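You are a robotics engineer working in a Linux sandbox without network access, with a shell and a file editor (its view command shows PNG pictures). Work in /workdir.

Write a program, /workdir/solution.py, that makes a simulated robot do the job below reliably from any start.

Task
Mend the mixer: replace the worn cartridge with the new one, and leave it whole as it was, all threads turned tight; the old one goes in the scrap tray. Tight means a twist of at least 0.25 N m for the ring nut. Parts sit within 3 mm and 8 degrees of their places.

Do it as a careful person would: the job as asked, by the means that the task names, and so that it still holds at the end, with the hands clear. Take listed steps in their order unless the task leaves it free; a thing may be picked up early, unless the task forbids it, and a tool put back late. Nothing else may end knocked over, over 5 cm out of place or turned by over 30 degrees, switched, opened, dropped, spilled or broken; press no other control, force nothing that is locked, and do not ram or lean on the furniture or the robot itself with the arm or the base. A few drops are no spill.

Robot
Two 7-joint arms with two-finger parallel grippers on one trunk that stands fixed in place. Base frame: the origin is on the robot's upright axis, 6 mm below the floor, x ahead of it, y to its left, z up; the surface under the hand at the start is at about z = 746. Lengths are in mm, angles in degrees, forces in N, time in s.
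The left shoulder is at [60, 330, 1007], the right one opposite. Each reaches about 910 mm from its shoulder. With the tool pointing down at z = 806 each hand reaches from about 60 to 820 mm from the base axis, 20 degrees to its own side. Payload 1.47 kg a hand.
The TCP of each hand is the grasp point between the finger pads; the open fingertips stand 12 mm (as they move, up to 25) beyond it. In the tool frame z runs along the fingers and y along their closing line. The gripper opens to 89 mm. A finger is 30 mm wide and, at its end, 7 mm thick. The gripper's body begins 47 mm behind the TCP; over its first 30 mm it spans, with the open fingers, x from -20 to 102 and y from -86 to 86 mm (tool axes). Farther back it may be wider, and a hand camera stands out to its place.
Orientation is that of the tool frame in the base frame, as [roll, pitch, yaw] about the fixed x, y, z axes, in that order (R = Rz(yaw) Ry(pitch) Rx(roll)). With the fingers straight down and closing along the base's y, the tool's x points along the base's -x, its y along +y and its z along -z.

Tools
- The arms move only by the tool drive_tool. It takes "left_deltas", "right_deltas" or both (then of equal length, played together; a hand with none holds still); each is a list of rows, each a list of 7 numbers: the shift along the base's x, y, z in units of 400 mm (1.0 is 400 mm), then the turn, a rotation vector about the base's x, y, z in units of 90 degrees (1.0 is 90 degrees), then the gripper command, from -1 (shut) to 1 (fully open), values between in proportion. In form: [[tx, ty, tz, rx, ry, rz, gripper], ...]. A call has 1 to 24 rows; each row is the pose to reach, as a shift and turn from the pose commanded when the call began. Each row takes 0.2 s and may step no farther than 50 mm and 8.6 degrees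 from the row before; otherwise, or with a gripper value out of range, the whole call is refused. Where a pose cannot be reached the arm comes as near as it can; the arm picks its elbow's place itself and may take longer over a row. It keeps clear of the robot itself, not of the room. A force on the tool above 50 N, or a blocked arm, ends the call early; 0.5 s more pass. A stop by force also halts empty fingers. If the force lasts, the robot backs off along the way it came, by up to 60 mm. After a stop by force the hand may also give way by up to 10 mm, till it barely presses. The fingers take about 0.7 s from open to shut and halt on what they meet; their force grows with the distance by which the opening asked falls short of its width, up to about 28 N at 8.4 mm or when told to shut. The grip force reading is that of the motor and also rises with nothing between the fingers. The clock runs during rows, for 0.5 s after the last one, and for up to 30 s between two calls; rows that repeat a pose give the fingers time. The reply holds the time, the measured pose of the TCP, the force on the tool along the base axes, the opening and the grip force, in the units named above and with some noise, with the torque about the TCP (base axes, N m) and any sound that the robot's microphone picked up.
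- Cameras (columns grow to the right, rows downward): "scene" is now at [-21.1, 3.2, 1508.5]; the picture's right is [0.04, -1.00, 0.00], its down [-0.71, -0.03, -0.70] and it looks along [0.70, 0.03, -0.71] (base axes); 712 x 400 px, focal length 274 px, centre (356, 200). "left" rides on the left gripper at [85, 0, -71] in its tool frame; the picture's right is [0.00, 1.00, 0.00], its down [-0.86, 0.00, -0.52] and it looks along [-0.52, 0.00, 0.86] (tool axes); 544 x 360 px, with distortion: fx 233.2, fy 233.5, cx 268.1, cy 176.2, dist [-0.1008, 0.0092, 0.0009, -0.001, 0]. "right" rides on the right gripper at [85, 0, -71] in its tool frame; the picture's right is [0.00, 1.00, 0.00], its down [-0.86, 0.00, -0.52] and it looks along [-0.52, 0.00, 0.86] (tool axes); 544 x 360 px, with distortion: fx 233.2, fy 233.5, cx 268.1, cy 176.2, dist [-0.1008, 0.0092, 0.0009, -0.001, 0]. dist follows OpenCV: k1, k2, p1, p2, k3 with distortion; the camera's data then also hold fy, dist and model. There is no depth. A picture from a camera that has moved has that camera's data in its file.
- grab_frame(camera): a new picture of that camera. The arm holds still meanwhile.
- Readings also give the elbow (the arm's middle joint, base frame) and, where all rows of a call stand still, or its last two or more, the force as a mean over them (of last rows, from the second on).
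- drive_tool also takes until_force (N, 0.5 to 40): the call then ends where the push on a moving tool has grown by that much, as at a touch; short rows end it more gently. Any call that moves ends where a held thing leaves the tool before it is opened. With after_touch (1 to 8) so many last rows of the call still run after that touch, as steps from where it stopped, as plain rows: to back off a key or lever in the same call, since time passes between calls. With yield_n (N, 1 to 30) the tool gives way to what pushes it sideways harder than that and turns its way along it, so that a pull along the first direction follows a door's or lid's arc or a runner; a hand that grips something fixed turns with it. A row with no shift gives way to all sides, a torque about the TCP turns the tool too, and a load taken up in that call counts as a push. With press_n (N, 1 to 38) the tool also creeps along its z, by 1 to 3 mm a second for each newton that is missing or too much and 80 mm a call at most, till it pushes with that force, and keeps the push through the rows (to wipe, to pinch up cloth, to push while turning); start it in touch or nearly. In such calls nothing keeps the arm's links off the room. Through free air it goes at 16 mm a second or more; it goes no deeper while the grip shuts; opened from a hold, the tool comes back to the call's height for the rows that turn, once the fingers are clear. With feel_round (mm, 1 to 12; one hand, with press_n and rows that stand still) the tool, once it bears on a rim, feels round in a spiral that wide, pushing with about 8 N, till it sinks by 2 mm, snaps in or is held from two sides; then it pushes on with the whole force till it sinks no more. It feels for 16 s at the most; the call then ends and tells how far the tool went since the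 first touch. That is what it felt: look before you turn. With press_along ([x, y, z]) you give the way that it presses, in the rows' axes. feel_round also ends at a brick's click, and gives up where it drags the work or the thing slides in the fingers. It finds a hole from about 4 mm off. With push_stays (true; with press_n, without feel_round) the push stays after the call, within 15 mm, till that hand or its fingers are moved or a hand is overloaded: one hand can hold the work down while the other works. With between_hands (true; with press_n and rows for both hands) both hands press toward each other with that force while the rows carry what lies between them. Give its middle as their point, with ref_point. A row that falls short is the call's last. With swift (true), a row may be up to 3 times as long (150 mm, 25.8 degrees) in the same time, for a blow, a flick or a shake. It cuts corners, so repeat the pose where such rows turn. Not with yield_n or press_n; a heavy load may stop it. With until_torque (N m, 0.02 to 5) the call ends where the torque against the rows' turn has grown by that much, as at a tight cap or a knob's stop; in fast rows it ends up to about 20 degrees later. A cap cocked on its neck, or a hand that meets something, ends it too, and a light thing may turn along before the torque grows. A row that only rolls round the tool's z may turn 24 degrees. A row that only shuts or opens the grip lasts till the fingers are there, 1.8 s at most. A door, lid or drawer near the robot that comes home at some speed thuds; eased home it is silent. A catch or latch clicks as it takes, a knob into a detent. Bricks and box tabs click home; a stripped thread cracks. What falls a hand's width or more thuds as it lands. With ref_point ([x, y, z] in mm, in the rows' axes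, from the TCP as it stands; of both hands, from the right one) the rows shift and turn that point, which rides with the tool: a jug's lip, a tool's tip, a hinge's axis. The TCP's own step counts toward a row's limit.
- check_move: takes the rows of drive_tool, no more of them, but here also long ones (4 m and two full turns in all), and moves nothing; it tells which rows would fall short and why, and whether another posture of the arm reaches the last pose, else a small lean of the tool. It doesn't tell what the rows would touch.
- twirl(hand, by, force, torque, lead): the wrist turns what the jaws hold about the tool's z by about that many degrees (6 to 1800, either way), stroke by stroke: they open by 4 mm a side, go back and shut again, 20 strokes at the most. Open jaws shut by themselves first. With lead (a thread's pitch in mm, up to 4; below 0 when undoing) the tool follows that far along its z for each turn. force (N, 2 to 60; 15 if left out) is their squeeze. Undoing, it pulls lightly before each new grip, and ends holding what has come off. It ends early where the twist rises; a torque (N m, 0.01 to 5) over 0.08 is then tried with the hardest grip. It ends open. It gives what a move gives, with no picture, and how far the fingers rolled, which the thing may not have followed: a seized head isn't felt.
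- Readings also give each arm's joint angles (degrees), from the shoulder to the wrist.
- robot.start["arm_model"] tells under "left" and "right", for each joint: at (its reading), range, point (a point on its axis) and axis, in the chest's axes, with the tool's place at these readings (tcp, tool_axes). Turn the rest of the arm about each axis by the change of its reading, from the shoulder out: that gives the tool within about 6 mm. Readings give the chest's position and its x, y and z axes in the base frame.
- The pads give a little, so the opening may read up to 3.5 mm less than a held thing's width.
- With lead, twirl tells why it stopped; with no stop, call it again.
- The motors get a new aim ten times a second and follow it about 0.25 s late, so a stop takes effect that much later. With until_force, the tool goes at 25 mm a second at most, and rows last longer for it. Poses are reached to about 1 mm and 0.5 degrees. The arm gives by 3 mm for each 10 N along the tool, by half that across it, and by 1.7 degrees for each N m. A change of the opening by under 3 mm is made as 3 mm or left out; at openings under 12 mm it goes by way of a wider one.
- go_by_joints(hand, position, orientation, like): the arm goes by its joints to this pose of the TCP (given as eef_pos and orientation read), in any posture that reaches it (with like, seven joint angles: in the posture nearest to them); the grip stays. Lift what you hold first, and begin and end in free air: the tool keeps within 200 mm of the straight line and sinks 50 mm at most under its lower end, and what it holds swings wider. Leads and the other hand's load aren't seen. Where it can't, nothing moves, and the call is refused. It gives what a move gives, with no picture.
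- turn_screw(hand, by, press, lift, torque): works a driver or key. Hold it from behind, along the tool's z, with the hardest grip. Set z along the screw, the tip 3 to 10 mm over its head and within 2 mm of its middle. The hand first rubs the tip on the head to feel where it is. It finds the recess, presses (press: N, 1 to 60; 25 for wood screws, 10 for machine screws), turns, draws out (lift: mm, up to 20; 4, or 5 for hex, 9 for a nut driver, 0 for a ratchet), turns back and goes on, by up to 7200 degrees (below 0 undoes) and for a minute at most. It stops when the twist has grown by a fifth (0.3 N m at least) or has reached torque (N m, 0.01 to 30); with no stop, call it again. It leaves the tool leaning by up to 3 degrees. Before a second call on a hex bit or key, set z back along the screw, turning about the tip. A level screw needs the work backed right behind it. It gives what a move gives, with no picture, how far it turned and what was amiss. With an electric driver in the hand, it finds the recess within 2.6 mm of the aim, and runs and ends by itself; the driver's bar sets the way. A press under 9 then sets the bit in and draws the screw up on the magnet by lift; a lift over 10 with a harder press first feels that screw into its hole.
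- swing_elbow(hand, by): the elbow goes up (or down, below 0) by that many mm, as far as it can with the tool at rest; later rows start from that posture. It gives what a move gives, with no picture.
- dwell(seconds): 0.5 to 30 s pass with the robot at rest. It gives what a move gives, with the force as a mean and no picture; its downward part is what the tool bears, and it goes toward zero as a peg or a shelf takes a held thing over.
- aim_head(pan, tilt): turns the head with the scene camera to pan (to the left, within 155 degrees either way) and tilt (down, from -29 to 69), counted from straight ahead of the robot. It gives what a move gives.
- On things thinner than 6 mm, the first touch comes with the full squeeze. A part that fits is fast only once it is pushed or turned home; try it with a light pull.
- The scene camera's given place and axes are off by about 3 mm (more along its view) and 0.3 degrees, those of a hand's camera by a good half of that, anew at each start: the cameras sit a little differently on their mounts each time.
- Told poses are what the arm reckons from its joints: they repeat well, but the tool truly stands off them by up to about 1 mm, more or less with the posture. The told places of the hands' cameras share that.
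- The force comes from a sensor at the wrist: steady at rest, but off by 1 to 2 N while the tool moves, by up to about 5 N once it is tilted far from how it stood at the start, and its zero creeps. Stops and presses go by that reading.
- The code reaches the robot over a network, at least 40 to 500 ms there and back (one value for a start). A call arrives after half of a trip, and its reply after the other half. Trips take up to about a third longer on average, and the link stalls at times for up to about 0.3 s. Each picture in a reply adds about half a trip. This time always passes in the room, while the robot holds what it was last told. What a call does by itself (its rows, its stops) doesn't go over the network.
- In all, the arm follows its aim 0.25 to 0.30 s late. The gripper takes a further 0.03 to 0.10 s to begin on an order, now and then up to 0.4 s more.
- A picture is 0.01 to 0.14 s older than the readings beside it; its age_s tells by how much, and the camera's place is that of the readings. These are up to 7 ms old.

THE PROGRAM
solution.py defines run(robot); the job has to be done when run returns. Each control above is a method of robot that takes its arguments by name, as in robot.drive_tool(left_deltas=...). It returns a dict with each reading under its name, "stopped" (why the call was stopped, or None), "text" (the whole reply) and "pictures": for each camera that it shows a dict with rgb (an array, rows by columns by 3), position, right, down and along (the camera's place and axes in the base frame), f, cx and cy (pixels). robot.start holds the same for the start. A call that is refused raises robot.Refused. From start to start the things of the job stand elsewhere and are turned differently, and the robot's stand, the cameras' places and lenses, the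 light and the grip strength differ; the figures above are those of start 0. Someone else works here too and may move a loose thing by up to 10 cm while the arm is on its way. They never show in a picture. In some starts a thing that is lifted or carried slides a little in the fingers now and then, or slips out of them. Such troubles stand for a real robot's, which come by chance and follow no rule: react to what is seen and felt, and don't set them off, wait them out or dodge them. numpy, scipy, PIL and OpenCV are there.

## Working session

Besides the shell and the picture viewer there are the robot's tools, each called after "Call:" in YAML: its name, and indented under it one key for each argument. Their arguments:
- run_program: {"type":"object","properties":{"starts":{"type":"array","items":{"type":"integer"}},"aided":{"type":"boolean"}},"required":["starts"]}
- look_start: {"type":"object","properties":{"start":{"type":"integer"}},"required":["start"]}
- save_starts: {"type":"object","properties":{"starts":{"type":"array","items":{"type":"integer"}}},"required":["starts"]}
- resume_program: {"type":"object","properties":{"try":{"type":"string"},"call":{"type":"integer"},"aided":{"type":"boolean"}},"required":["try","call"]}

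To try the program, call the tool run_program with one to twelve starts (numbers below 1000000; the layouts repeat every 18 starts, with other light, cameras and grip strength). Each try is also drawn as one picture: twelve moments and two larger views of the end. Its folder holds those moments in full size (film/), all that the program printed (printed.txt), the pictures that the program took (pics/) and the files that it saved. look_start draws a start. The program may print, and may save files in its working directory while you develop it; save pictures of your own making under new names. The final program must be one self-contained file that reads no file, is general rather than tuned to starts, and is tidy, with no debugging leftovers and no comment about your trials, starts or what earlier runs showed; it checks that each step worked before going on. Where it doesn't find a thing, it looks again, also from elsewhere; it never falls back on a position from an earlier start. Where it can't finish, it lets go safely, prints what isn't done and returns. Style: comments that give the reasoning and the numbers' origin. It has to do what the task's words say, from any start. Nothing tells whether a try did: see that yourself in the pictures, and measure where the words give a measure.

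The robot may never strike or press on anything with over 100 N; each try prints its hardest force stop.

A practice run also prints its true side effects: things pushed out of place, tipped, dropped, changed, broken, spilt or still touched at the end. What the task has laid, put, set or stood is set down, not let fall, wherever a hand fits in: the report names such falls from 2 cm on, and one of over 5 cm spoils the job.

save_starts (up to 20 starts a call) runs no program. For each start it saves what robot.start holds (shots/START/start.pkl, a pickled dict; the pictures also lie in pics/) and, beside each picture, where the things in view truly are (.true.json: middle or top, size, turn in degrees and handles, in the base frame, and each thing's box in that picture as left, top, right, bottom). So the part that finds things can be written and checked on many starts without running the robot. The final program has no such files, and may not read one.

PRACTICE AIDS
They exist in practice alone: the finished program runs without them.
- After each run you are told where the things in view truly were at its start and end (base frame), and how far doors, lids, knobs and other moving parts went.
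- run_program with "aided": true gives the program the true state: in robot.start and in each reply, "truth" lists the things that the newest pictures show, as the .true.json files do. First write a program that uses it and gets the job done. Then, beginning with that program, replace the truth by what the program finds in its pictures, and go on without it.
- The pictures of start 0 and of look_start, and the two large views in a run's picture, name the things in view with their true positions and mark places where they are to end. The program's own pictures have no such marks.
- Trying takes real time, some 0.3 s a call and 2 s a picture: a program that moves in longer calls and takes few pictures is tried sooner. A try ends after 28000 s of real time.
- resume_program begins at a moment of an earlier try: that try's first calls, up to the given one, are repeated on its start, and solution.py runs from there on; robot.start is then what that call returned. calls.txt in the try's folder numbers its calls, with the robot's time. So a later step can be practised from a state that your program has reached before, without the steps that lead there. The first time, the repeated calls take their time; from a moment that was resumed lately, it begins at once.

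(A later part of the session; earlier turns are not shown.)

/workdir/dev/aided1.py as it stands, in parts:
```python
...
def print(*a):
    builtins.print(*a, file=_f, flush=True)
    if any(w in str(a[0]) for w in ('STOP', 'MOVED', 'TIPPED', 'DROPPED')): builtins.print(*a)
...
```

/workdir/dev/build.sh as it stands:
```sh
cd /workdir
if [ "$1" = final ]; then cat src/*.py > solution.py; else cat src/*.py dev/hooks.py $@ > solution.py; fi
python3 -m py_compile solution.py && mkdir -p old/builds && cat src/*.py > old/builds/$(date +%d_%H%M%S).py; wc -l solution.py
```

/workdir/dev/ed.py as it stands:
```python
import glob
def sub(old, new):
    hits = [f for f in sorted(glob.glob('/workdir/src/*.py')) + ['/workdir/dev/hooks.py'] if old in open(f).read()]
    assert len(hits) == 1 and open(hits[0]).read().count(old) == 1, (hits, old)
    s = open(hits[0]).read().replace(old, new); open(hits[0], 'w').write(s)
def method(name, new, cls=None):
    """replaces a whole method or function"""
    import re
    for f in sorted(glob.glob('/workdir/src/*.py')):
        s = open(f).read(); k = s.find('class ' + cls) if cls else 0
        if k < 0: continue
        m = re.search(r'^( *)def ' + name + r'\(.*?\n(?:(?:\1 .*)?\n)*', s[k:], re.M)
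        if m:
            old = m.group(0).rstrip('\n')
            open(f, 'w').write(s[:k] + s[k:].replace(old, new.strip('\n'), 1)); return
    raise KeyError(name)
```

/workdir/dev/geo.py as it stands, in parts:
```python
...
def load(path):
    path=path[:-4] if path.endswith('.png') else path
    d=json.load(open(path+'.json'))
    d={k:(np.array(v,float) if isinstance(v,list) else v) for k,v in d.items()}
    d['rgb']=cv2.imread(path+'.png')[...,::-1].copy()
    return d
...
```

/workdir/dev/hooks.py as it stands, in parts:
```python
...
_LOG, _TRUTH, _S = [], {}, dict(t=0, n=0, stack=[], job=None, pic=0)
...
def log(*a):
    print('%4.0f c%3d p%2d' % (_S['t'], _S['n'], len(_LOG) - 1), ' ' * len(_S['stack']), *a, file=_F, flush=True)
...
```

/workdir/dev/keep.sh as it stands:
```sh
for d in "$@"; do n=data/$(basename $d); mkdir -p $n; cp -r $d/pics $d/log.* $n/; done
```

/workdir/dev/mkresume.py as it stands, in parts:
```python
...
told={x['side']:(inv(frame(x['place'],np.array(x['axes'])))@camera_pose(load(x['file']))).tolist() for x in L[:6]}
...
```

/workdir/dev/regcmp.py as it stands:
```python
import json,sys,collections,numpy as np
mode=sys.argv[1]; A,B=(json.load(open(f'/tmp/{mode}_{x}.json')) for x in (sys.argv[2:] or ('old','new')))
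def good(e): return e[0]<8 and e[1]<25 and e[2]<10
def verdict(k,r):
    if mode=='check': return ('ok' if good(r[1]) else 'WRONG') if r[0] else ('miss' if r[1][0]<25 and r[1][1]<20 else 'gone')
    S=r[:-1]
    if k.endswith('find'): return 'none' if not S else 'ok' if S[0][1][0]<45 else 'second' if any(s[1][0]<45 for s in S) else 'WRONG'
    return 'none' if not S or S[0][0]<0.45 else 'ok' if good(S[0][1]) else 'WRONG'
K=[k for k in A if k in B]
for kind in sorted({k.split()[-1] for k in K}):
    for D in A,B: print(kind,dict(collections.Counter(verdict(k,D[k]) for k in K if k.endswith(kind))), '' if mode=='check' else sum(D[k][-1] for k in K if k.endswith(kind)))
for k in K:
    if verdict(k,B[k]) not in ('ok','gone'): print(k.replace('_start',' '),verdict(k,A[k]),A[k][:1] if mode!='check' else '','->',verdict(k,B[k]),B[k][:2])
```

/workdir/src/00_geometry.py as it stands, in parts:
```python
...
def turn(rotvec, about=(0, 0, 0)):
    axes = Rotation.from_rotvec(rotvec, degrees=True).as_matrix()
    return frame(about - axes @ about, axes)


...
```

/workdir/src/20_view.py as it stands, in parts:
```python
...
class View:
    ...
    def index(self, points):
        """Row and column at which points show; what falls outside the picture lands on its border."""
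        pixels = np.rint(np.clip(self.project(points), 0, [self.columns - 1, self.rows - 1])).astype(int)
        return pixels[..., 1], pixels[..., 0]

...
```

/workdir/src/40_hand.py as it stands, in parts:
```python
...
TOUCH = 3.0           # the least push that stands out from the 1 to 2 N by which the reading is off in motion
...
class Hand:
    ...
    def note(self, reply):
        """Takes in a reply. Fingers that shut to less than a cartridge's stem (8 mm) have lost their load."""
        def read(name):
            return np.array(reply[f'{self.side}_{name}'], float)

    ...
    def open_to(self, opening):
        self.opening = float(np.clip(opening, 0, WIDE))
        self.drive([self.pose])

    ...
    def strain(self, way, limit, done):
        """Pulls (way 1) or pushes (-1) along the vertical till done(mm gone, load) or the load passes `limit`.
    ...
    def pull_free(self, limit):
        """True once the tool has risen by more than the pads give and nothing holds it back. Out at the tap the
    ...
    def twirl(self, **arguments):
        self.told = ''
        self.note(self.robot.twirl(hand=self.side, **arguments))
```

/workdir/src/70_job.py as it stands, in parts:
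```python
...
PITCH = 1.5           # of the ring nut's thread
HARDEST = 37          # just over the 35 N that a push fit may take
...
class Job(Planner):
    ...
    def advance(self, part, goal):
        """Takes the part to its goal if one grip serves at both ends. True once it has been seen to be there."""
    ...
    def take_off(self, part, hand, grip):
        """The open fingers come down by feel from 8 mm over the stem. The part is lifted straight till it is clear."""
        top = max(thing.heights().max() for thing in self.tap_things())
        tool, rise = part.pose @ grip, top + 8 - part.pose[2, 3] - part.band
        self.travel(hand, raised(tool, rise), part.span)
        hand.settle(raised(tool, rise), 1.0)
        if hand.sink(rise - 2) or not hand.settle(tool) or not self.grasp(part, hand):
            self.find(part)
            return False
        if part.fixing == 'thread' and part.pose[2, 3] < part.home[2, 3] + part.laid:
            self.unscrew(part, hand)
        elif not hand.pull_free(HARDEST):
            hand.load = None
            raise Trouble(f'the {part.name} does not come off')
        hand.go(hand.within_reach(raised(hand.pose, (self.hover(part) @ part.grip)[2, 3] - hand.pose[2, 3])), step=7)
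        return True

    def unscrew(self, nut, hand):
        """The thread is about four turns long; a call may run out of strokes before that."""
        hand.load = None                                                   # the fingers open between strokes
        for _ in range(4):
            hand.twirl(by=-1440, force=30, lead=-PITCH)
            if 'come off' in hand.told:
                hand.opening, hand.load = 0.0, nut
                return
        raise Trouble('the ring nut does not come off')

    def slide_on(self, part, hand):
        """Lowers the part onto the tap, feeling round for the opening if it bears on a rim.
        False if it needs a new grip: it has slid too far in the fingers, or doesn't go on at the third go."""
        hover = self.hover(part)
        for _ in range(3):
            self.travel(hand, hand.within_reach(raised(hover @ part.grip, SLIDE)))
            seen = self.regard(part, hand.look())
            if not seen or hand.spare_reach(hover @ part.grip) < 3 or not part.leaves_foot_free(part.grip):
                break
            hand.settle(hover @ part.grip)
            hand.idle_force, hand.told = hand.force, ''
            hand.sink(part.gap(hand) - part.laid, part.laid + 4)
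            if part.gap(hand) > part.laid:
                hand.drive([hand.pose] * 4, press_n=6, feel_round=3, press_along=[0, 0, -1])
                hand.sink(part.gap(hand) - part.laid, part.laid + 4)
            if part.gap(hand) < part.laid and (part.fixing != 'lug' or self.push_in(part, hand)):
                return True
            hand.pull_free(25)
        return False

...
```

Call:
run_program:
  starts: [313,324,325,326,327,328,329,330,331,332,333,334]
  aided: true

```text
start 313: the program ran to its end; ended at 665 s after 291 calls; force stops 0; side effects: none; picture: runs/061_start313/film.png
truly, at the start (base frame, mm): new cartridge middle [541.0, 259.0, 769.0], turned 147.0 degrees; dome cover middle [669.0, 238.0, 831.0], turned -87.0 degrees; tap lever middle [639.0, 237.0, 864.0], turned -87.0 degrees; scrap top [510.0, 54.0, 737.0], turned -13.0 degrees; scrap tray middle [510.0, 54.0, 747.0], turned -13.0 degrees
truly, at the end (base frame, mm): dome cover middle [669.0, 238.0, 831.0], turned -87.0 degrees; tap lever middle [639.0, 236.0, 864.0], turned -87.0 degrees; worn cartridge middle [511.0, 54.0, 773.0], turned -118.0 degrees; scrap top [510.0, 54.0, 737.0], turned -13.0 degrees

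start 324: the program ran to its end; ended at 785 s after 301 calls; force stops 0; side effects: none; picture: runs/061_start324/film.png
truly, at the start (base frame, mm): new cartridge middle [689.0, -25.0, 781.0], turned 138.0 degrees; dome cover middle [703.0, 111.0, 842.0], turned -91.0 degrees; tap lever middle [673.0, 112.0, 874.0], turned -91.0 degrees; scrap top [674.0, -177.0, 749.0], turned -114.0 degrees
truly, at the end (base frame, mm): dome cover middle [703.0, 111.0, 842.0], turned -91.0 degrees; tap lever middle [673.0, 112.0, 874.0], turned -92.0 degrees; worn cartridge middle [673.0, -178.0, 784.0], turned -114.0 degrees; scrap top [674.0, -177.0, 749.0], turned -114.0 degrees

start 325: the program ran to its end; ended at 662 s after 298 calls; force stops 0; side effects: none; picture: runs/061_start325/film.png
truly, at the start (base frame, mm): new cartridge middle [722.0, -26.0, 779.0], turned 88.0 degrees; dome cover middle [680.0, 137.0, 844.0], turned -88.0 degrees; tap lever middle [649.0, 136.0, 878.0], turned -88.0 degrees; scrap top [611.0, -83.0, 746.0], turned -5.0 degrees; scrap tray middle [611.0, -83.0, 756.0], turned -5.0 degrees
truly, at the end (base frame, mm): dome cover middle [680.0, 137.0, 844.0], turned -88.0 degrees; tap lever middle [649.0, 137.0, 878.0], turned -89.0 degrees; worn cartridge middle [609.0, -82.0, 783.0], turned -109.0 degrees; scrap top [611.0, -83.0, 746.0], turned -5.0 degrees

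start 326: the program ran to its end; ended at 578 s after 114 calls; force stops 0; side effects: none; picture: runs/061_start326/film.png
truly, at the start (base frame, mm): new cartridge middle [693.0, 118.0, 770.0], turned -87.0 degrees; dome cover middle [690.0, 208.0, 830.0], turned -92.0 degrees; tap lever middle [661.0, 209.0, 862.0], turned -92.0 degrees; scrap top [568.0, 48.0, 740.0], turned -85.0 degrees; scrap tray middle [568.0, 48.0, 749.0], turned -85.0 degrees
truly, at the end (base frame, mm): new cartridge middle [693.0, 118.0, 770.0], turned -87.0 degrees; hot stop ring middle [502.0, 201.0, 739.0], turned -93.0 degrees; ring nut middle [690.0, 208.0, 830.0], turned -120.0 degrees; dome cover middle [535.0, 300.0, 753.0], turned -92.0 degrees; tap lever middle [651.0, 359.0, 750.0], turned -92.0 degrees; worn cartridge middle [688.0, 208.0, 828.0], turned -92.0 degrees; scrap top [568.0, 48.0, 740.0], turned -85.0 degrees
Stopped: the ring nut does not come off. Not done: ring nut to the table; worn cartridge to the tray; new cartridge to the tap; ring nut to the tap; stop ring to the tap; dome to the tap; lever to the tap.

start 327: the program ran to its end; ended at 693 s after 305 calls; force stops 0; side effects: none; picture: runs/061_start327/film.png
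truly, at the start (base frame, mm): new cartridge middle [642.0, -207.0, 768.0], turned -112.0 degrees; dome cover middle [710.0, 128.0, 831.0], turned -88.0 degrees; tap lever middle [680.0, 127.0, 864.0], turned -88.0 degrees; scrap top [806.0, -190.0, 736.0], turned -76.0 degrees
truly, at the end (base frame, mm): dome cover middle [710.0, 128.0, 831.0], turned -89.0 degrees; tap lever middle [680.0, 127.0, 864.0], turned -88.0 degrees; worn cartridge middle [806.0, -189.0, 772.0], turned -95.0 degrees; scrap top [806.0, -190.0, 736.0], turned -76.0 degrees

start 328: the program ran to its end; ended at 704 s after 278 calls; force stops 1, the hardest at 50 N; side effects: none; picture: runs/061_start328/film.png
truly, at the start (base frame, mm): new cartridge middle [657.0, -19.0, 770.0], turned -110.0 degrees; dome cover middle [717.0, 88.0, 832.0], turned -92.0 degrees; tap lever middle [688.0, 90.0, 864.0], turned -92.0 degrees; scrap top [584.0, -162.0, 739.0], turned 55.0 degrees; scrap tray middle [584.0, -162.0, 748.0], turned 55.0 degrees
truly, at the end (base frame, mm): dome cover middle [717.0, 88.0, 832.0], turned -92.0 degrees; tap lever middle [688.0, 90.0, 864.0], turned -93.0 degrees; worn cartridge middle [585.0, -160.0, 774.0], turned -112.0 degrees; scrap top [584.0, -162.0, 739.0], turned 55.0 degrees

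start 329: the program ran to its end; ended at 788 s after 300 calls; force stops 0; side effects: none; picture: runs/061_start329/film.png
truly, at the start (base frame, mm): new cartridge middle [551.0, -18.0, 771.0], turned 152.0 degrees; dome cover middle [676.0, 149.0, 834.0], turned -89.0 degrees; tap lever middle [646.0, 149.0, 867.0], turned -89.0 degrees; scrap top [689.0, -28.0, 739.0], turned 24.0 degrees
truly, at the end (base frame, mm): dome cover middle [676.0, 149.0, 834.0], turned -89.0 degrees; tap lever middle [646.0, 149.0, 867.0], turned -90.0 degrees; worn cartridge middle [692.0, -28.0, 775.0], turned -97.0 degrees; scrap top [689.0, -28.0, 739.0], turned 24.0 degrees

start 330: the program ran to its end; ended at 855 s after 319 calls; force stops 0; side effects: none; picture: runs/061_start330/film.png
truly, at the start (base frame, mm): new cartridge middle [765.0, 81.0, 765.0], turned 43.0 degrees; dome cover middle [690.0, 224.0, 828.0], turned -91.0 degrees; tap lever middle [661.0, 225.0, 860.0], turned -91.0 degrees; scrap top [531.0, 154.0, 734.0], turned 50.0 degrees; scrap tray middle [531.0, 154.0, 743.0], turned 50.0 degrees
truly, at the end (base frame, mm): dome cover middle [690.0, 224.0, 828.0], turned -91.0 degrees; tap lever middle [661.0, 226.0, 860.0], turned -93.0 degrees; worn cartridge middle [529.0, 156.0, 769.0], turned -99.0 degrees; scrap top [531.0, 154.0, 734.0], turned 50.0 degrees; scrap tray middle [531.0, 154.0, 743.0], turned 50.0 degrees

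start 331: the program ran to its end; ended at 684 s after 279 calls; force stops 0; side effects: none; picture: runs/061_start331/film.png
truly, at the start (base frame, mm): new cartridge middle [541.0, 259.0, 769.0], turned 147.0 degrees; dome cover middle [669.0, 238.0, 831.0], turned -87.0 degrees; tap lever middle [639.0, 237.0, 864.0], turned -87.0 degrees; scrap top [510.0, 54.0, 737.0], turned -13.0 degrees; scrap tray middle [510.0, 54.0, 747.0], turned -13.0 degrees
truly, at the end (base frame, mm): dome cover middle [669.0, 238.0, 831.0], turned -87.0 degrees; tap lever middle [639.0, 237.0, 864.0], turned -87.0 degrees; worn cartridge middle [511.0, 54.0, 773.0], turned -118.0 degrees; scrap top [510.0, 54.0, 737.0], turned -13.0 degrees

start 332: the program ran to its end; ended at 768 s after 305 calls; force stops 0; side effects: none; picture: runs/061_start332/film.png
truly, at the start (base frame, mm): new cartridge middle [714.0, -126.0, 770.0], turned 112.0 degrees; dome cover middle [669.0, 180.0, 831.0], turned -87.0 degrees; tap lever middle [641.0, 178.0, 862.0], turned -87.0 degrees; scrap top [685.0, 32.0, 740.0], turned -103.0 degrees
truly, at the end (base frame, mm): dome cover middle [669.0, 180.0, 831.0], turned -87.0 degrees; tap lever middle [641.0, 178.0, 862.0], turned -87.0 degrees; worn cartridge middle [685.0, 34.0, 774.0], turned -103.0 degrees; scrap top [685.0, 32.0, 740.0], turned -103.0 degrees

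start 333: the program ran to its end; ended at 1151 s after 442 calls; force stops 0; side effects: none; picture: runs/061_start333/film.png
truly, at the start (base frame, mm): new cartridge middle [527.0, -64.0, 775.0], turned -45.0 degrees; dome cover middle [724.0, 163.0, 840.0], turned -92.0 degrees; tap lever middle [693.0, 164.0, 873.0], turned -92.0 degrees; scrap top [692.0, -88.0, 742.0], turned -79.0 degrees
truly, at the end (base frame, mm): dome cover middle [724.0, 163.0, 840.0], turned -104.0 degrees; tap lever middle [693.0, 164.0, 873.0], turned -92.0 degrees; worn cartridge middle [691.0, -87.0, 779.0], turned -107.0 degrees; scrap top [692.0, -88.0, 742.0], turned -79.0 degrees

start 334: the program ran to its end; ended at 750 s after 287 calls; force stops 0; side effects: none; picture: runs/061_start334/film.png
truly, at the start (base frame, mm): new cartridge middle [722.0, 24.0, 776.0], turned -36.0 degrees; dome cover middle [719.0, 161.0, 840.0], turned -96.0 degrees; tap lever middle [689.0, 164.0, 874.0], turned -96.0 degrees; scrap top [582.0, -149.0, 743.0], turned -124.0 degrees; scrap tray middle [582.0, -149.0, 753.0], turned -124.0 degrees
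truly, at the end (base frame, mm): dome cover middle [719.0, 161.0, 840.0], turned -95.0 degrees; tap lever middle [689.0, 164.0, 874.0], turned -96.0 degrees; worn cartridge middle [580.0, -150.0, 780.0], turned -118.0 degrees; scrap top [582.0, -149.0, 743.0], turned -124.0 degrees
```

```bash
cd /workdir; N=14 python3 dev/brief.py 061 | cut -c1-220 | head -120; tail -30 runs/061_start326/log.txt | cut -c1-700
```

```text
== 061_start313  665 c291 p39  END cpu 99
c126 p18 check worn True m0.64 [511 55 733] h153 t0 ERR [-2 2 -5] yaw 1 tt 0 
c287 p39 check worn True m0.68 [512 54 733] h152 t0 ERR [0 0 -5] yaw 0 tt 0 
== 061_start324  785 c301 p45  END cpu 115
c172 p24 check ring nut False ERR [-64 -25 1]
c182 p28 find ring nut m0.88 [558 125 745] h179 t0 ERR [0 -1 -1] yaw -1 tt 0 
== 061_start325  662 c298 p39  END cpu 114

== 061_start326  578 c114 p18  END cpu 145
c 98 p18 find ring nut m0.71 [689 208 824] h-36 t0 ERR [-1 0 0] yaw 172 tt 0 
== 061_start327  693 c305 p43  END cpu 110

== 061_start328  704 c278 p39  END cpu 123
c268 p37 said: heard: snap |  the force on the tool passed its limit at 50 N 
== 061_start329  788 c300 p44  END cpu 184
c249 p35 check lever False ERR [-79 42 0]
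c259 p39 find lever m0.78 [751 266 735] h-169 t0 ERR [ 2 0 0] yaw 0 tt 0 
== 061_start330  855 c319 p48  END cpu 150
c178 p27 check ring nut False ERR [ 70 -13 2]
c188 p31 find ring nut m0.91 [554 483 731] h179 t0 ERR [0 -1 2] yaw 177 tt 0 
== 061_start331  684 c279 p39  END cpu 119

== 061_start332  768 c305 p43  END cpu 134

== 061_start333 1151 c442 p77  END cpu 255
c 91 p16 find stop ring m0.96 [562 227 738] h178 t0 ERR [0 0 0] yaw 29 tt 0 
c162 p26 find new m0.72 [615 86 757] h-161 t90 ERR [0 -1 4] yaw -91 tt 91 
c178 p30 find new m0.72 [598 120 757] h-149 t90 ERR [0 0 2] yaw -91 tt 91 
c178 p30 push_out new True 
c195 p34 find new m0.77 [582 134 756] h-147 t90 ERR [ 0 0 1] yaw -91 tt 91 
c195 p34 push_out new True 
c211 p38 find new m0.77 [560 152 757] h-145 t90 ERR [-1 0 2] yaw -91 tt 91 
c211 p38 push_out new True 
c227 p44 find new m0.78 [561 152 756] h-146 t90 ERR [-1 0 1] yaw -92 tt 91 
c243 p48 find new m0.79 [534 186 757] h-147 t90 ERR [0 0 2] yaw -91 tt 91 
... 1 more
c264 p52 hand_over sees [ 1 -2 0] m0.62
c271 p52 hand_over new 
c315 p58 rise 1.50 score 82 next 51
c347 p64 read_face DROPPED-FACE True m0.74 [562 227 740] h0 t0 ERR [0 0 2] yaw -149 tt 0 
== 061_start334  750 c287 p39  END cpu 67

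 218 c 77 p14     check stop ring True m0.91 [501.5 200.9 737.2] h177.8 t0.0 ERR [-0.5 -0.1  2. ] yaw 0.8 truetilt 0 
 218 c 77 p14    set_down stop ring True 
 218 c 77 p14   advance stop ring True 
 218 c 77 p14  bring stop ring None 
 218 c 77 p14    plan ring nut left cost 14 side 180 lean 0 -> [634.  453.  737.2] h177.8 t0.0 
 226 c 80 p14     sink False 
 230 c 83 p14     grasp ring nut True dw 0.2 F 27.9 
 297 c 84 p14        said: fingers rolled: -890.0 | strokes: 6
 314 c 85 p14        said: fingers rolled: -170.0 | strokes: 2 | stopped: it has come off its thread and is still held
 314 c 85 p14     unscrew ring nut None 
 317 c 86 p14    take_off ring nut True 
 318 c 87 p14       said: stopped in row 4 (left hand): the held thing left the tool; the commanded pose is now the measured one
 318 c 87 p14    set_down ring nut RAISED Lost()
 318 c 87 p14   advance ring nut RAISED Lost()
 330 c 93 p16    sightings ring nut 0.74:688,208,823:t0 0.71:688,207,822:t3 0.52:625,63,758:t89 (8s cpu)
 353 c 98 p18     sightings ring nut 0.71:689,207,823:t0 0.58:691,209,822:t9 (6s cpu)
 353 c 98 p18    confirm ring nut True (6s cpu)
 353 c 98 p18   find ring nut None m0.71 [689.2 208.  823.5] h-35.8 t0.0 ERR [-0.8 -0.   0.5] yaw 172.2 truetilt 0 (14s cpu)
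 353 c 98 p18    plan ring nut left cost 26 side 90 lean 0 -> [634.  453.  737.2] h177.8 t0.0 
 366 c101 p18     sink False 
 372 c106 p18     grasp ring nut True dw 1.0 F 27.4 
 410 c107 p18        said: fingers rolled: -155.0 | strokes: 5 | stopped: it turns too hard, or the strokes slip, at about 0.67 N m
 486 c108 p18        said: fingers rolled: -881.0 | strokes: 7
 534 c109 p18        said: fingers rolled: -185.0 | strokes: 5 | stopped: it turns too hard, or the strokes slip, at about 0.64 N m
 570 c110 p18        said: fingers rolled: -133.0 | strokes: 5 | stopped: it turns too hard, or the strokes slip, at about 0.64 N m
 570 c110 p18     unscrew ring nut RAISED Trouble('the ring nut does not come off')
 570 c110 p18    take_off ring nut RAISED Trouble('the ring nut does not come off')
 570 c110 p18   advance ring nut RAISED Trouble('the ring nut does not come off')
 570 c110 p18  bring ring nut RAISED Trouble('the ring nut does not come off')
 578 c114 p18  END cpu 145
```

```bash
cd /workdir; cat dev/hooks.py; tail -22 runs/061_start326/calls.txt | cut -c1-250
```

```text
# ================= dev hooks (logging only)
import json, time, functools, traceback
np.set_printoptions(suppress=True, precision=1, linewidth=200)
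_LOG, _TRUTH, _S = [], {}, dict(t=0, n=0, stack=[], job=None, pic=0)
_F, _J = open('log.txt', 'w'), open('log.joints', 'w')
_NAMES = {'lever': 'tap lever', 'dome': 'dome cover', 'stop ring': 'hot stop ring'}
def log(*a):
    print('%4.0f c%3d p%2d' % (_S['t'], _S['n'], len(_LOG) - 1), ' ' * len(_S['stack']), *a, file=_F, flush=True)
def _ps(P):
    return 'None' if P is None else '%s h%.1f t%.1f' % (place_of(P), heading_of(P), tilt_of(P))
def _err(thing, P):
    t = _TRUTH.get(_NAMES.get(thing.name, thing.name))
    if not t or P is None: return ''
    pts = thing.shape.points; c = moved(P, (pts.min(0) + pts.max(0)) / 2 + (0.7 * UP if thing.name == 'lever' else 0))
    return 'ERR %s yaw %.1f truetilt %s' % (c - t['centre'], wrap(heading_of(P) - t['yaw'] + 90), t.get('tilt'))
def _wrap(cls, name, after=None):
    f = getattr(cls, name)
    @functools.wraps(f)
    def g(self, *a, **k):
        _S['stack'].append(name + ''.join(' ' + x.name for x in a if isinstance(x, Thing))); t0 = time.process_time()
        if isinstance(self, Bench): _S['job'] = self
        try:
            r = f(self, *a, **k)
        except Exception as e:
            log(_S['stack'].pop(), 'RAISED', repr(e)); raise
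        dt = time.process_time() - t0
        tag = _S['stack'].pop()
        log(tag, after(self, r, *a, **k) if after else r, '(%.0fs cpu)' % dt if dt > 4 else '')
        return r
    setattr(cls, name, g)
_note, _look = Hand.note, Hand.look
def _n(self, reply):
    _S['t'] = reply['t']; _S['n'] += 1 if 'arm_model' not in reply else 0
    extra = [l for l in reply['text'].split('\n') if l and not l.startswith(('left_', 'right_', 'chest', 'head', 't:'))]
    extra = [l for l in extra if 'as much as was asked' not in l and 'joints allow' not in l and 'so far' not in l]
    if extra and _S['n']: log('  said:', ' | '.join(extra)[:170])
    _S['gf'] = reply[self.side + '_gripper_force']
    _note(self, reply)
    w = self.wrist(self.pose); print(_S['n'], self.side, *place_of(self.pose).round(), round(180 - tilt_of(self.pose)), '|', *self.joints.round(), '|', *np.round([w.side, w.bend, w.roll * self.sign, self.spare_reach(self.pose)]), file=_J, flush=True)
    if self.joints[3] < 30: log('  ELBOW', self.joints, round(self.spare_reach(self.pose), 1))
Hand.note = _n
class _Spy:
    def __init__(self, robot): self.robot = robot
    def __getattr__(self, k): return getattr(self.robot, k)
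    def grab_frame(self, **k):
        r = self.robot.grab_frame(**k); _S['n'] += 1; _S['truth'] = r.pop('truth', [])
        _TRUTH.clear(); _TRUTH.update({t['name']: t for t in _S['truth']})
        return r
def _l(self):
    v = _look(self); j = _S['job']
    _LOG.append(dict(tag='/'.join(_S['stack'][2:] or _S['stack']), side=self.side, place=place_of(self.pose).tolist(), axes=self.pose[:3, :3].tolist(), width=self.width, truth=_S['truth'], call=_S['n'],
                     load=self.load and self.load.name, grip=self.load and self.load.grip.tolist(), level=j.table.level, scale=_S.get('scale'),
                     poses={t.name: t.pose.tolist() for t in j.table.things if t.pose is not None}))
    return v
Hand.look = _l
def _mv(self, r, part, *a, **k):
    if not r: return None
    g = r.grip
    return '%s cost %.0f side %.0f lean %.0f -> %s' % (r.hand.side, r.cost, heading_of(g), math.degrees(math.atan2(g[2, 0], -g[2, 2])), _ps(r.target))
def _tap(self, r, *a):
    _S['scale'] = r
    return '%s %s true %s' % (r, self.tap and _ps(self.tap.pose), _TRUTH.get('dome cover', {}).get('centre'))
def _gap(self):
    return ' gap %.1f' % ((self.pose @ inv(self.load.grip))[2, 3] - (self.load.home[2, 3] if apart(self.pose, self.load.home) < 30 else _S['job'].table.level)) if self.load else ''
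_reg = Job.regard
def _r(self, part, view):
    _S['old'] = part.grip
    return _reg(self, part, view)
Job.regard = _r
_wrap(Bench, 'survey', lambda *a: ''); _wrap(Bench, 'measure_tap', _tap)
for _k in ('find', 'check'): _wrap(Bench, _k, lambda s, r, t, *a: '%s m%.2f %s %s' % (r, _S.get('match', 0), _ps(t.pose), _err(t, t.pose)))
_tf = Thing.fit
def _f(self, *a, **k):
    r = _tf(self, *a, **k); _S['fits'] = (_S.get('fits', []) + [r])[-1500:]
    return r
Thing.fit = _f
def _setp(self, p):
    self._p = p
    for q, m in _S.get('fits', []):
        if q is p: _S['match'] = m
Thing.pose = property(lambda self: self._p, _setp)
_wrap(Job, 'plan', _mv)
_sc = Shape.scores
def _scs(self, pose, view, shifts):
    r = _sc(self, pose, view, shifts)
    if _S['stack'] and _S['stack'][-1].startswith('seated'):
        k = r.argmax(); log('   rise %.2f score %.0f next %.0f' % (shifts[k, 2], r[k], r[np.abs(shifts[:, 2] - shifts[k, 2]) > 2.5].max()))
    return r
Shape.scores = _scs
_sf = Shape.fit
def _sff(self, *a, **k):
    r = _sf(self, *a, **k)
    if _S['stack'] and _S['stack'][-1].startswith('hand_over'): log('   hand_over sees', place_of(r[0]) - place_of(a[0]), 'm%.2f' % r[1])
    _S['sm'] = (_S.get('sm', []) + [r[1]])[-5:]
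    return r
Shape.fit = _sff
_wrap(Bench, 'sightings', lambda s, r, t, *a: ' '.join('%.2f:%d,%d,%d:t%d' % (m, *place_of(P), tilt_of(P)) for P, m in r[:5]))
_wrap(Bench, 'confirm'); _wrap(StopRing, 'read_face', lambda s, r, v: 'DROPPED-FACE %s m%.2f %s %s' % (r, _S['fits'][-1][1], _ps(s.pose), _err(s, s.pose)))
_wrap(Job, 'regard', lambda s, r, p, v: 'm%.2f d%s rot%s %s' % (max(_S['sm']), place_of(inv(p.grip)) - place_of(inv(_S['old'])), rotvec_of(inv(p.grip) @ _S['old']), _err(p, v.tool @ inv(p.grip))))
_wrap(Job, 'grasp', lambda s, r, p, h: '%s dw %.1f F %s' % (r, h.width - p.width, _S['gf']))
for _k in 'bring advance pick_up set_down take_off unscrew slide_on fasten push_in tighten press_home seated hand_over push_out rearrange inspect'.split():
    if hasattr(Job, _k): _wrap(Job, _k)
_se = Hand.settle
def _sett(self, pose, *a):
    r = _se(self, pose, *a)
    if self.stopped or not r: log('  settle blocked', r, place_of(pose) - place_of(self.pose), self.force - self.idle_force)
    return r
Hand.settle = _sett
_wrap(Hand, 'sink', lambda s, r, *a: '%s%s' % (r, _gap(s)))
_st = Hand.strain
def _s(self, way, limit, done):
    _S['tr'] = []
    def d(g, l):
        _S['tr'].append((g, l, norm((self.force - self.idle_force)[:2]))); return done(g, l)
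    return _st(self, way, limit, d)
Hand.strain = _s
_wrap(Hand, 'strain', lambda s, r, w, *a: '%+d %s n%d gone %.1f peak %.1f side %.1f%s' % (w, r, len(_S['tr']), _S['tr'][-1][0], *np.max(_S['tr'], 0)[1:], _gap(s)))
_run = run
def run(robot):
    try:
        _run(_Spy(robot))
    except Exception:
        log(traceback.format_exc()); raise
    finally:
        log('END cpu %.0f' % time.process_time())
        json.dump(_LOG, open('log.json', 'w'))
93 330.6 s grab_frame
94 344.0 s drive_tool
95 344.3 s grab_frame
96 350.2 s drive_tool
97 352.8 s drive_tool
98 353.0 s grab_frame
99 361.9 s drive_tool
100 363.2 s drive_tool
101 366.4 s drive_tool
102 367.4 s drive_tool
103 368.4 s drive_tool
104 369.4 s drive_tool
105 370.4 s drive_tool
106 372.1 s drive_tool
107 410.1 s twirl
108 485.5 s twirl
109 533.7 s twirl
110 570.2 s twirl
111 571.2 s drive_tool
112 572.4 s drive_tool
113 573.6 s drive_tool
114 578.0 s drive_tool
```

```bash
cd /workdir; head -12 runs/061_start326/log.txt | cut -c1-200; ls runs/061_start326/film runs/061_start326/pics | tr '\n' ' '; tail -22 runs/061_start326/log.joints; cat dev/mkresume.py; python3 - <<'E'
import json
L=json.load(open('runs/061_start326/log.json'))
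for k,e in enumerate(L):
    for t in e['truth']:
        if t['name']=='ring nut': print(k,e['tag'],{a:b for a,b in t.items() if a not in('box',)})
E
```

```text
  92 c 24 p 8   measure_tap 0.970825579646879 [689.  208.1 737.2] h177.8 t0.0 true [690.0, 208.0, 830.0] (58s cpu)
  92 c 24 p 8  survey  (59s cpu)
  92 c 24 p 8  sightings scrap tray 0.74:567,47,735:t0 (11s cpu)
  92 c 24 p 8  sightings new cartridge 0.53:693,118,737:t0 (56s cpu)
  92 c 24 p 8    plan lever left cost 9 side 180 lean 0 -> [679.  357.  737.2] h177.8 t0.0 
 129 c 27 p 8     sink False 
 132 c 29 p 8     grasp lever True dw 0.5 F 27.6 
 138 c 33 p 8        said: heard: pop
 138 c 34 p 8     strain +1 True n5 gone 9.1 peak 16.5 side 3.7 gap 7.3 
 141 c 35 p 8    take_off lever True 
 145 c 37 p 9     regard lever m0.77 d[ 0.2 -0.1 -0. ] rot[0.  0.  0.7] ERR [ 0.4  0.4 -0.7] yaw -1.0 truetilt 1 
 152 c 39 p 9     sink True gap -1.1 
runs/061_start326/film: 00_0s.png 01_19s.png 02_34s.png 03_85s.png 04_132s.png 05_148s.png 06_177s.png 07_198s.png 08_297s.png 09_363s.png 10_486s.png 11_578s.png  runs/061_start326/pics: 000_left.json 000_left.png 000_right.json 000_right.png 000_scene.json 000_scene.png 007_right.json 007_right.png 010_right.json 010_right.png 012_right.json 012_right.png 016_left.json 016_left.png 019_left.json 019_left.png 021_left.json 021_left.png 024_left.json 024_left.png 028_left.json 028_left.png 033_left.json 033_left.png 049_left.json 049_left.png 055_left.json 055_left.png 072_left.json 072_left.png 078_left.json 078_left.png 091_left.json 091_left.png 096_left.json 096_left.png 113_left.json 113_left.png 115_left.json 115_left.png 118_left.json 118_left.png 121_left.json 121_left.png 89 left 610.0 173.0 928.0 31 | 21.0 7.0 -5.0 129.0 2.0 13.0 -1.0 | -0.0 13.0 0.0 258.0
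90 left 610.0 173.0 928.0 31 | 21.0 7.0 -5.0 129.0 2.0 13.0 -1.0 | -0.0 13.0 -0.0 258.0
92 left 609.0 295.0 927.0 31 | 14.0 3.0 -11.0 134.0 2.0 12.0 -2.0 | -0.0 12.0 -0.0 279.0
94 left 696.0 227.0 935.0 0 | 5.0 37.0 6.0 70.0 -4.0 73.0 -100.0 | -0.0 73.0 -102.0 55.0
96 left 690.0 196.0 930.0 0 | 26.0 39.0 -22.0 71.0 14.0 73.0 56.0 | -0.0 72.0 64.0 56.0
97 left 688.0 189.0 906.0 0 | 32.0 41.0 -30.0 73.0 20.0 71.0 91.0 | 0.0 68.0 101.0 63.0
99 left 690.0 208.0 894.0 0 | 27.0 40.0 -23.0 75.0 16.0 68.0 57.0 | 0.0 67.0 65.0 67.0
100 left 690.0 208.0 894.0 0 | 27.0 40.0 -23.0 75.0 16.0 68.0 57.0 | 0.0 67.0 65.0 67.0
101 left 690.0 207.0 851.0 0 | 27.0 42.0 -22.0 79.0 17.0 62.0 56.0 | 0.0 61.0 65.0 76.0
102 left 690.0 208.0 850.0 0 | 27.0 42.0 -22.0 79.0 17.0 62.0 56.0 | 0.0 61.0 65.0 76.0
103 left 690.0 209.0 849.0 0 | 27.0 42.0 -22.0 79.0 17.0 62.0 56.0 | 0.0 60.0 65.0 77.0
104 left 689.0 207.0 849.0 0 | 27.0 42.0 -22.0 79.0 17.0 62.0 56.0 | -0.0 60.0 65.0 77.0
105 left 689.0 208.0 849.0 0 | 27.0 42.0 -22.0 79.0 17.0 62.0 56.0 | 0.0 60.0 65.0 77.0
106 left 689.0 208.0 849.0 0 | 27.0 42.0 -22.0 79.0 17.0 62.0 56.0 | 0.0 60.0 65.0 77.0
107 left 690.0 208.0 850.0 0 | 17.0 40.0 -9.0 79.0 7.0 60.0 16.0 | -0.0 60.0 19.0 77.0
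108 left 692.0 208.0 853.0 0 | 32.0 44.0 -30.0 78.0 23.0 63.0 165.0 | 0.0 61.0 177.0 76.0
109 left 689.0 208.0 856.0 0 | 14.0 40.0 -4.0 80.0 3.0 61.0 38.0 | -0.0 61.0 40.0 77.0
110 left 689.0 208.0 857.0 0 | 11.0 39.0 0.0 80.0 0.0 61.0 18.0 | -0.0 61.0 18.0 77.0
111 right 330.0 -400.0 1050.0 0 | -5.0 -40.0 -7.0 137.0 -4.0 83.0 -10.0 | 0.0 82.0 -15.0 295.0
112 right 330.0 -400.0 1050.0 0 | -5.0 -40.0 -7.0 137.0 -4.0 83.0 -10.0 | 0.0 82.0 -15.0 295.0
113 left 689.0 208.0 857.0 0 | 11.0 39.0 0.0 80.0 0.0 61.0 18.0 | -0.0 61.0 18.0 77.0
114 left 330.0 400.0 1050.0 0 | -1.0 -41.0 -10.0 138.0 -6.0 82.0 -8.0 | -0.0 82.0 -15.0 296.0
"""mkresume.py RUN k PART [n]: state of picture k of a logged run -> dev/resume.py, which finds PART and brings it to the tap"""
from cover import *
import base64, zlib
d=runs(sys.argv[1])[0]; L=session(d); j,T=job_of(d); e=L[int(sys.argv[2])]
told={x['side']:(inv(frame(x['place'],np.array(x['axes'])))@camera_pose(load(x['file']))).tolist() for x in L[:6]}
S=dict(known=j.table.known.tolist(),level=e['level'],scale=e['scale'],poses=e['poses'],told={k:v.tolist() for k,v in TOLD.items()},mount={x['side']:x['mount'].tolist() for x in L[:6]},shoulder={h.side:h.shoulder.tolist() for h in j.hands})
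open('resume.py','w').write(f'''

import base64, zlib
_ST = json.loads(zlib.decompress(base64.b64decode({base64.b64encode(zlib.compress(json.dumps(S).encode()))!r})))
def _run(robot):
    st = robot.start; st['arm_model'] = {{s: dict(point=[np.subtract(p, st['chest position'])]) for s, p in _ST['shoulder'].items()}}
    st['pictures'] = {{s: dict(position=X, right=X, down=Y, along=UP) for s in ('left', 'right')}}
    j = _S['job'] = Job(robot); s = _S['scale'] = _ST['scale']; j.table.level, j.table.known, j.fitter = _ST['level'], np.uint8(_ST['known']), j.hands[1]
    for h in j.hands: h.told_mount, h.mount = np.array(_ST['told'][h.side]), np.array(_ST['mount'][h.side])
    j.tap = Thing('tap', TAP, SLATE, (48, 4), (), s); T = {{t.name: t for t in (j.tap, j.tray, *make_parts(s))}}
    for n, t in T.items():
        t.pose = np.array(_ST['poses'][n]); j.table.things.append(t)
        if isinstance(t, Part): t.home = raised(j.tap.pose, t.seat)
    p = T[{sys.argv[3]!r}]; j.find(p)
    for _ in range({(sys.argv[4:] or [5])[0]}):
        if j.advance(p, 'tap'): break
_po2 = Job.push_out
def _po3(self, part):
    b = min(self.pushes(part), key=lambda p: p.cost, default=None)
    if b: log('PUSH', round(b.cost), b.hand.side, _ps(b.start), place_of(b.end) - place_of(b.start))
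    return _po2(self, part)
Job.push_out = _po3
''')
15 bring ring nut/find ring nut {'name': 'ring nut', 'centre': [690.0, 208.0, 830.0], 'size': [43.0, 43.0, 14.0], 'yaw': -118.0, 'tilt': 0, 'foot_top_z': [823.0, 837.0]}
16 bring ring nut/find ring nut {'name': 'ring nut', 'centre': [690.0, 208.0, 830.0], 'size': [43.0, 43.0, 14.0], 'yaw': -118.0, 'tilt': 0, 'foot_top_z': [823.0, 837.0]}
17 confirm ring nut {'name': 'ring nut', 'centre': [690.0, 208.0, 830.0], 'size': [43.0, 43.0, 14.0], 'yaw': -118.0, 'tilt': 0, 'foot_top_z': [823.0, 837.0]}
18 confirm ring nut {'name': 'ring nut', 'centre': [690.0, 208.0, 830.0], 'size': [43.0, 43.0, 14.0], 'yaw': -118.0, 'tilt': 0, 'foot_top_z': [823.0, 837.0]}
```

View /workdir/runs/061_start326/film.png

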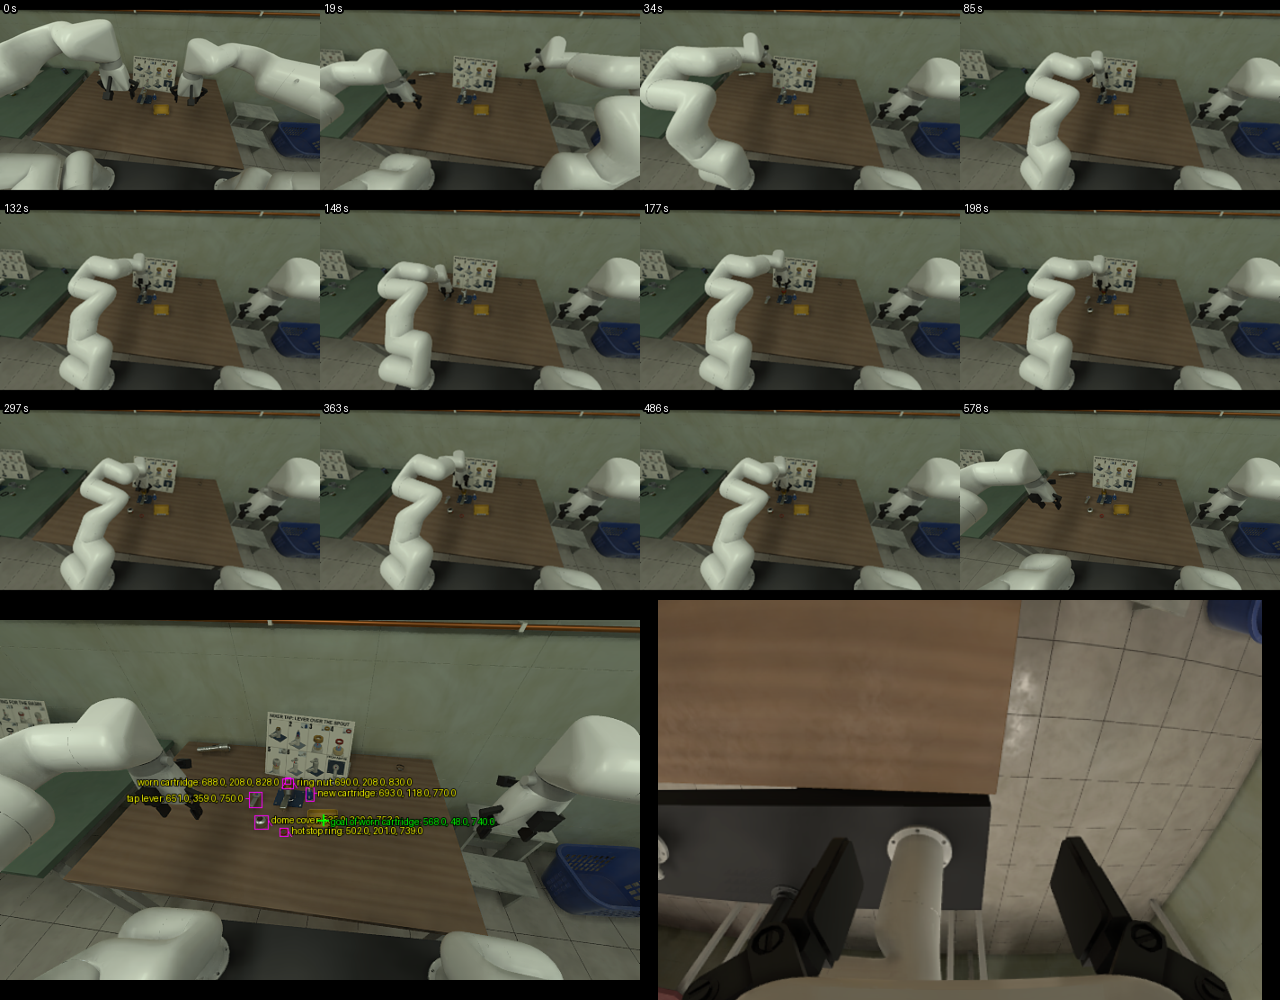

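```bash
cd /workdir/dev; python3 mkresume.py 061_start326 18 'ring nut' 1; python3 - <<'E'
s=open('/workdir/dev/resume.py').read()
a=s.index("    p = T['ring nut']"); b=s.index('_po2 =')
s=s[:a]+'''    p = T['ring nut']; h = j.fitter; h.opening = 0
    def rep(tag):
        r = robot.dwell(seconds=0.5); print(tag, r['left_eef_pos'], r['left_wrist_force'], r['left_wrist_torque'], r['left_grip_width'], [l for l in h.told.split('\\n') if l.startswith(('stopped','heard','fingers'))]); h.told = ''
    rep('start')
    print(h.strain(1, 12, lambda gone, load: gone > 4 and load < 2), np.round(_S['tr'], 1).tolist()); rep('pulled')
'''
open('/workdir/dev/exp1.py','w').write(s)
E
cd ..; sh dev/build.sh dev/exp1.py
```

```text
1773 solution.py
```

Call:
resume_program:
  try: "061_start326"
  call: 106
  aided: true

```text
start 326: the program ran to its end; ended at 378 s after 5 calls; force stops 0; side effects: mx nut is still touched; picture: runs/062_start326/film.png
truly, at the start (base frame, mm): new cartridge middle [693.0, 118.0, 770.0], turned -87.0 degrees; dome cover middle [690.0, 208.0, 830.0], turned -92.0 degrees; tap lever middle [661.0, 209.0, 862.0], turned -92.0 degrees; scrap top [568.0, 48.0, 740.0], turned -85.0 degrees; scrap tray middle [568.0, 48.0, 749.0], turned -85.0 degrees
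truly, at the end (base frame, mm): new cartridge middle [693.0, 118.0, 770.0], turned -87.0 degrees; hot stop ring middle [502.0, 201.0, 739.0], turned -93.0 degrees; ring nut middle [690.0, 209.0, 835.0], turned -118.0 degrees; dome cover middle [535.0, 300.0, 753.0], turned -92.0 degrees; tap lever middle [651.0, 359.0, 750.0], turned -92.0 degrees; scrap top [568.0, 48.0, 740.0], turned -85.0 degrees; leaflet middle [910.0, 146.0, 865.0], turned -98.0 degrees; scrap tray middle [568.0, 48.0, 749.0], turned -85.0 degrees
start [689.3, 207.9, 849.2] [0.2, -0.1, 0.4] [-0.01, 0.03, 0.0] 43.7 []
True [[0.0, -0.0, 0.0], [2.4, 0.6, 0.5], [5.5, 0.5, 0.1]]
pulled [689.1, 208.0, 854.6] [0.4, -0.3, -0.1] [0.04, 0.05, -0.01] 43.7 []
```

```bash
cd /workdir; python3 - <<'E'
import sys; sys.path.insert(0,'dev')
from ed import *
method('pull_free','''
    def pull(self, limit):
        """True once the tool has risen by more than the pads give and nothing holds it back."""
        return self.strain(1, limit, lambda gone, load: gone > 4 and load < 2)

    def pull_hard(self, limit):
        """Out at the tap the shoulder's motor lifts only some 20 N; with the elbow swung aside, its bearings take a
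        share of the load."""
        free = self.pull(limit)
        if not free:
            self.note(self.robot.swing_elbow(hand=self.side, by=-90))
            free = self.pull(limit)
            self.note(self.robot.swing_elbow(hand=self.side, by=90))
        return free
''')
sub('hand.pull_free(25)','hand.pull_hard(25)')
sub('''        if part.fixing == 'thread' and part.pose[2, 3] < part.home[2, 3] + part.laid:
            self.unscrew(part, hand)
        elif not hand.pull_free(HARDEST):
''','''        threaded = part.fixing == 'thread' and part.pose[2, 3] < part.home[2, 3] + part.laid
        if not (self.unscrew(part, hand) if threaded else hand.pull_hard(HARDEST)):
''')
method('unscrew','''
    def unscrew(self, nut, hand):
        """True once a light pull lifts the nut. That comes first, since one that has fallen back lies loose and doesn't
        turn. The thread is about four turns long; a call may run out of strokes before that."""
        for _ in range(5):
            if hand.pull(TOUCH + 2):
                return True
            hand.load = None                                               # the fingers open between strokes
            hand.twirl(by=-1440, force=30, lead=-PITCH)
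            hand.load = nut
            hand.open_to(0)
        return False
''')
s=open('/workdir/dev/resume.py').read()
s=s.replace("j.advance(p, 'tap')","j.advance(p, 'table')")
open('/workdir/dev/exp1.py','w').write(s)
E
sh dev/build.sh dev/exp1.py
```

```text
1779 solution.py
```

Call:
resume_program:
  try: "061_start326"
  call: 98
  aided: true

```text
start 326: the program ran to its end; ended at 426 s after 27 calls; force stops 0; side effects: none; picture: runs/063_start326/film.png
truly, at the start (base frame, mm): new cartridge middle [693.0, 118.0, 770.0], turned -87.0 degrees; dome cover middle [690.0, 208.0, 830.0], turned -92.0 degrees; tap lever middle [661.0, 209.0, 862.0], turned -92.0 degrees; scrap top [568.0, 48.0, 740.0], turned -85.0 degrees; scrap tray middle [568.0, 48.0, 749.0], turned -85.0 degrees
truly, at the end (base frame, mm): new cartridge middle [693.0, 118.0, 770.0], turned -87.0 degrees; hot stop ring middle [502.0, 201.0, 739.0], turned -93.0 degrees; ring nut middle [634.0, 453.0, 743.0], turned 95.0 degrees; dome cover middle [535.0, 300.0, 753.0], turned -92.0 degrees; tap lever middle [651.0, 359.0, 750.0], turned -92.0 degrees; worn cartridge middle [688.0, 208.0, 828.0], turned -92.0 degrees; scrap top [568.0, 48.0, 740.0], turned -85.0 degrees; leaflet middle [910.0, 146.0, 865.0], turned -98.0 degrees; scrap tray middle [568.0, 48.0, 749.0], turned -85.0 degrees; torch middle [1013.0, 695.0, 759.0], turned -80.0 degrees
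```

```bash
cd /workdir; cut -c1-200 runs/063_start326/log.txt; cat dev/drops.py; cat /tmp/survey_x.log; cd dev; python3 regcmp.py survey new x | cut -c1-200 | head -30
```

```text
 361 c  4 p 1   sightings ring nut 0.75:689,207,823:t0 0.73:688,207,823:t2 (8s cpu)
 384 c  9 p 3    sightings ring nut 0.69:689,207,822:t0 0.61:689,206,825:t9 (6s cpu)
 384 c  9 p 3   confirm ring nut True (6s cpu)
 384 c  9 p 3  find ring nut None m0.69 [689.2 207.9 822.8] h-35.8 t0.0 ERR [-0.8 -0.1 -0.2] yaw 172.2 truetilt 0 (14s cpu)
 384 c  9 p 3   plan ring nut left cost 26 side 40 lean 0 -> [634.  453.  737.2] h177.8 t0.0 
 399 c 12 p 3    sink False 
 403 c 15 p 3    grasp ring nut True dw 1.0 F 27.7 
 408 c 18 p 3     strain +1 True n3 gone 5.1 peak 0.5 side 3.4 gap 8.5 
 408 c 18 p 3    unscrew ring nut True 
 410 c 19 p 3   take_off ring nut True 
 418 c 22 p 4    regard ring nut m0.74 d[0.3 0.  0. ] rot[-0.  0.  0.] ERR [-0.2  0.3 -0.5] yaw 172.9 truetilt 0 
 423 c 24 p 4    sink True gap -1.7 
 425 c 27 p 5    check ring nut True m0.76 [632.7 451.7 737.2] h177.8 t0.0 ERR [-1.3 -1.3  1.3] yaw 172.8 truetilt 0 
 425 c 27 p 5   set_down ring nut True 
 425 c 27 p 5  advance ring nut True 
 425 c 27 p 5  END cpu 15

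# ================= forced drops (dev only)
import random
random.seed(int(time.time()))
def _drop(self, part, hand, goal):
    kind = DROPS[part.name].pop(0)
    if kind == 'v':      # violent: turned over above its parking place
        P = tool_pose(at(np.clip(place_of(hand.pose), (470, -100, 0), (520, 300, 2000)), self.table.level + 100), -90 * hand.sign)
        self.travel(hand, P); poses = hand.line(P, tool_pose(place_of(P), -90 * hand.sign, random.uniform(45, 90)), 20)
    else:
        got = self.route(hand, goal, 25); poses = got[:len(got) if kind == 'h' else random.randint(min(6, len(got) - 4), len(got) - 3)]
    hand.drive(poses[:-2]); hand.opening = part.width + 8
    try: hand.drive(poses[-2:] + [poses[-1] @ turn(random.uniform(-7, 7) * Y * (kind != 'h'))])
    except Lost: pass
    part.pose, hand.load = hand.pose @ inv(part.grip), None
    hand.open_to(part.width + 12); log('DROPPED', kind, part.name, _ps(part.pose)); _S['drop'] = 1
    raise Lost
_slide_on, _set_down = Job.slide_on, Job.set_down
def _po(self, part, hand):
    if DROPS.get(part.name): _drop(self, part, hand, hand.within_reach(raised(self.hover(part) @ part.grip, 16)))
    return _slide_on(self, part, hand)
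def _sd(self, part, hand, target, in_tray=False):
    if DROPS.get(part.name) and in_tray: _drop(self, part, hand, raised(target @ part.grip, 52))
    return _set_down(self, part, hand, target, in_tray)
Job.slide_on, Job.set_down = _po, _sd
_bring = Job.bring
def _b(self, part, goal):
    order = ['lever', 'dome', 'stop ring', 'ring nut', 'worn cartridge', 'new cartridge']
    if order.index(part.name) > max(order.index(n) for n in DROPS): return
    if not any(DROPS.values()) and not _S.get('more'): raise Trouble('all drops made good')
    while True:
        _S['drop'] = 0
        try: return _bring(self, part, goal)
        except Trouble as t:
            if not (_S['drop'] and 'does not get to the' in str(t)): raise
Job.bring = _b
survey {'ok': 44, 'WRONG': 2} 1098
survey {'ok': 44, 'WRONG': 2} 1252
034 207 0 new cartridge survey WRONG [[0.73, [3.5, 0.0, 92.2]]] -> WRONG [[0.73, [3.5, 0.0, 92.2]], 32]
040 211 0 new cartridge survey WRONG [[0.57, [4.1, 0.0, 15.5]]] -> WRONG [[0.57, [4.1, 0.0, 15.5]], 26]
```

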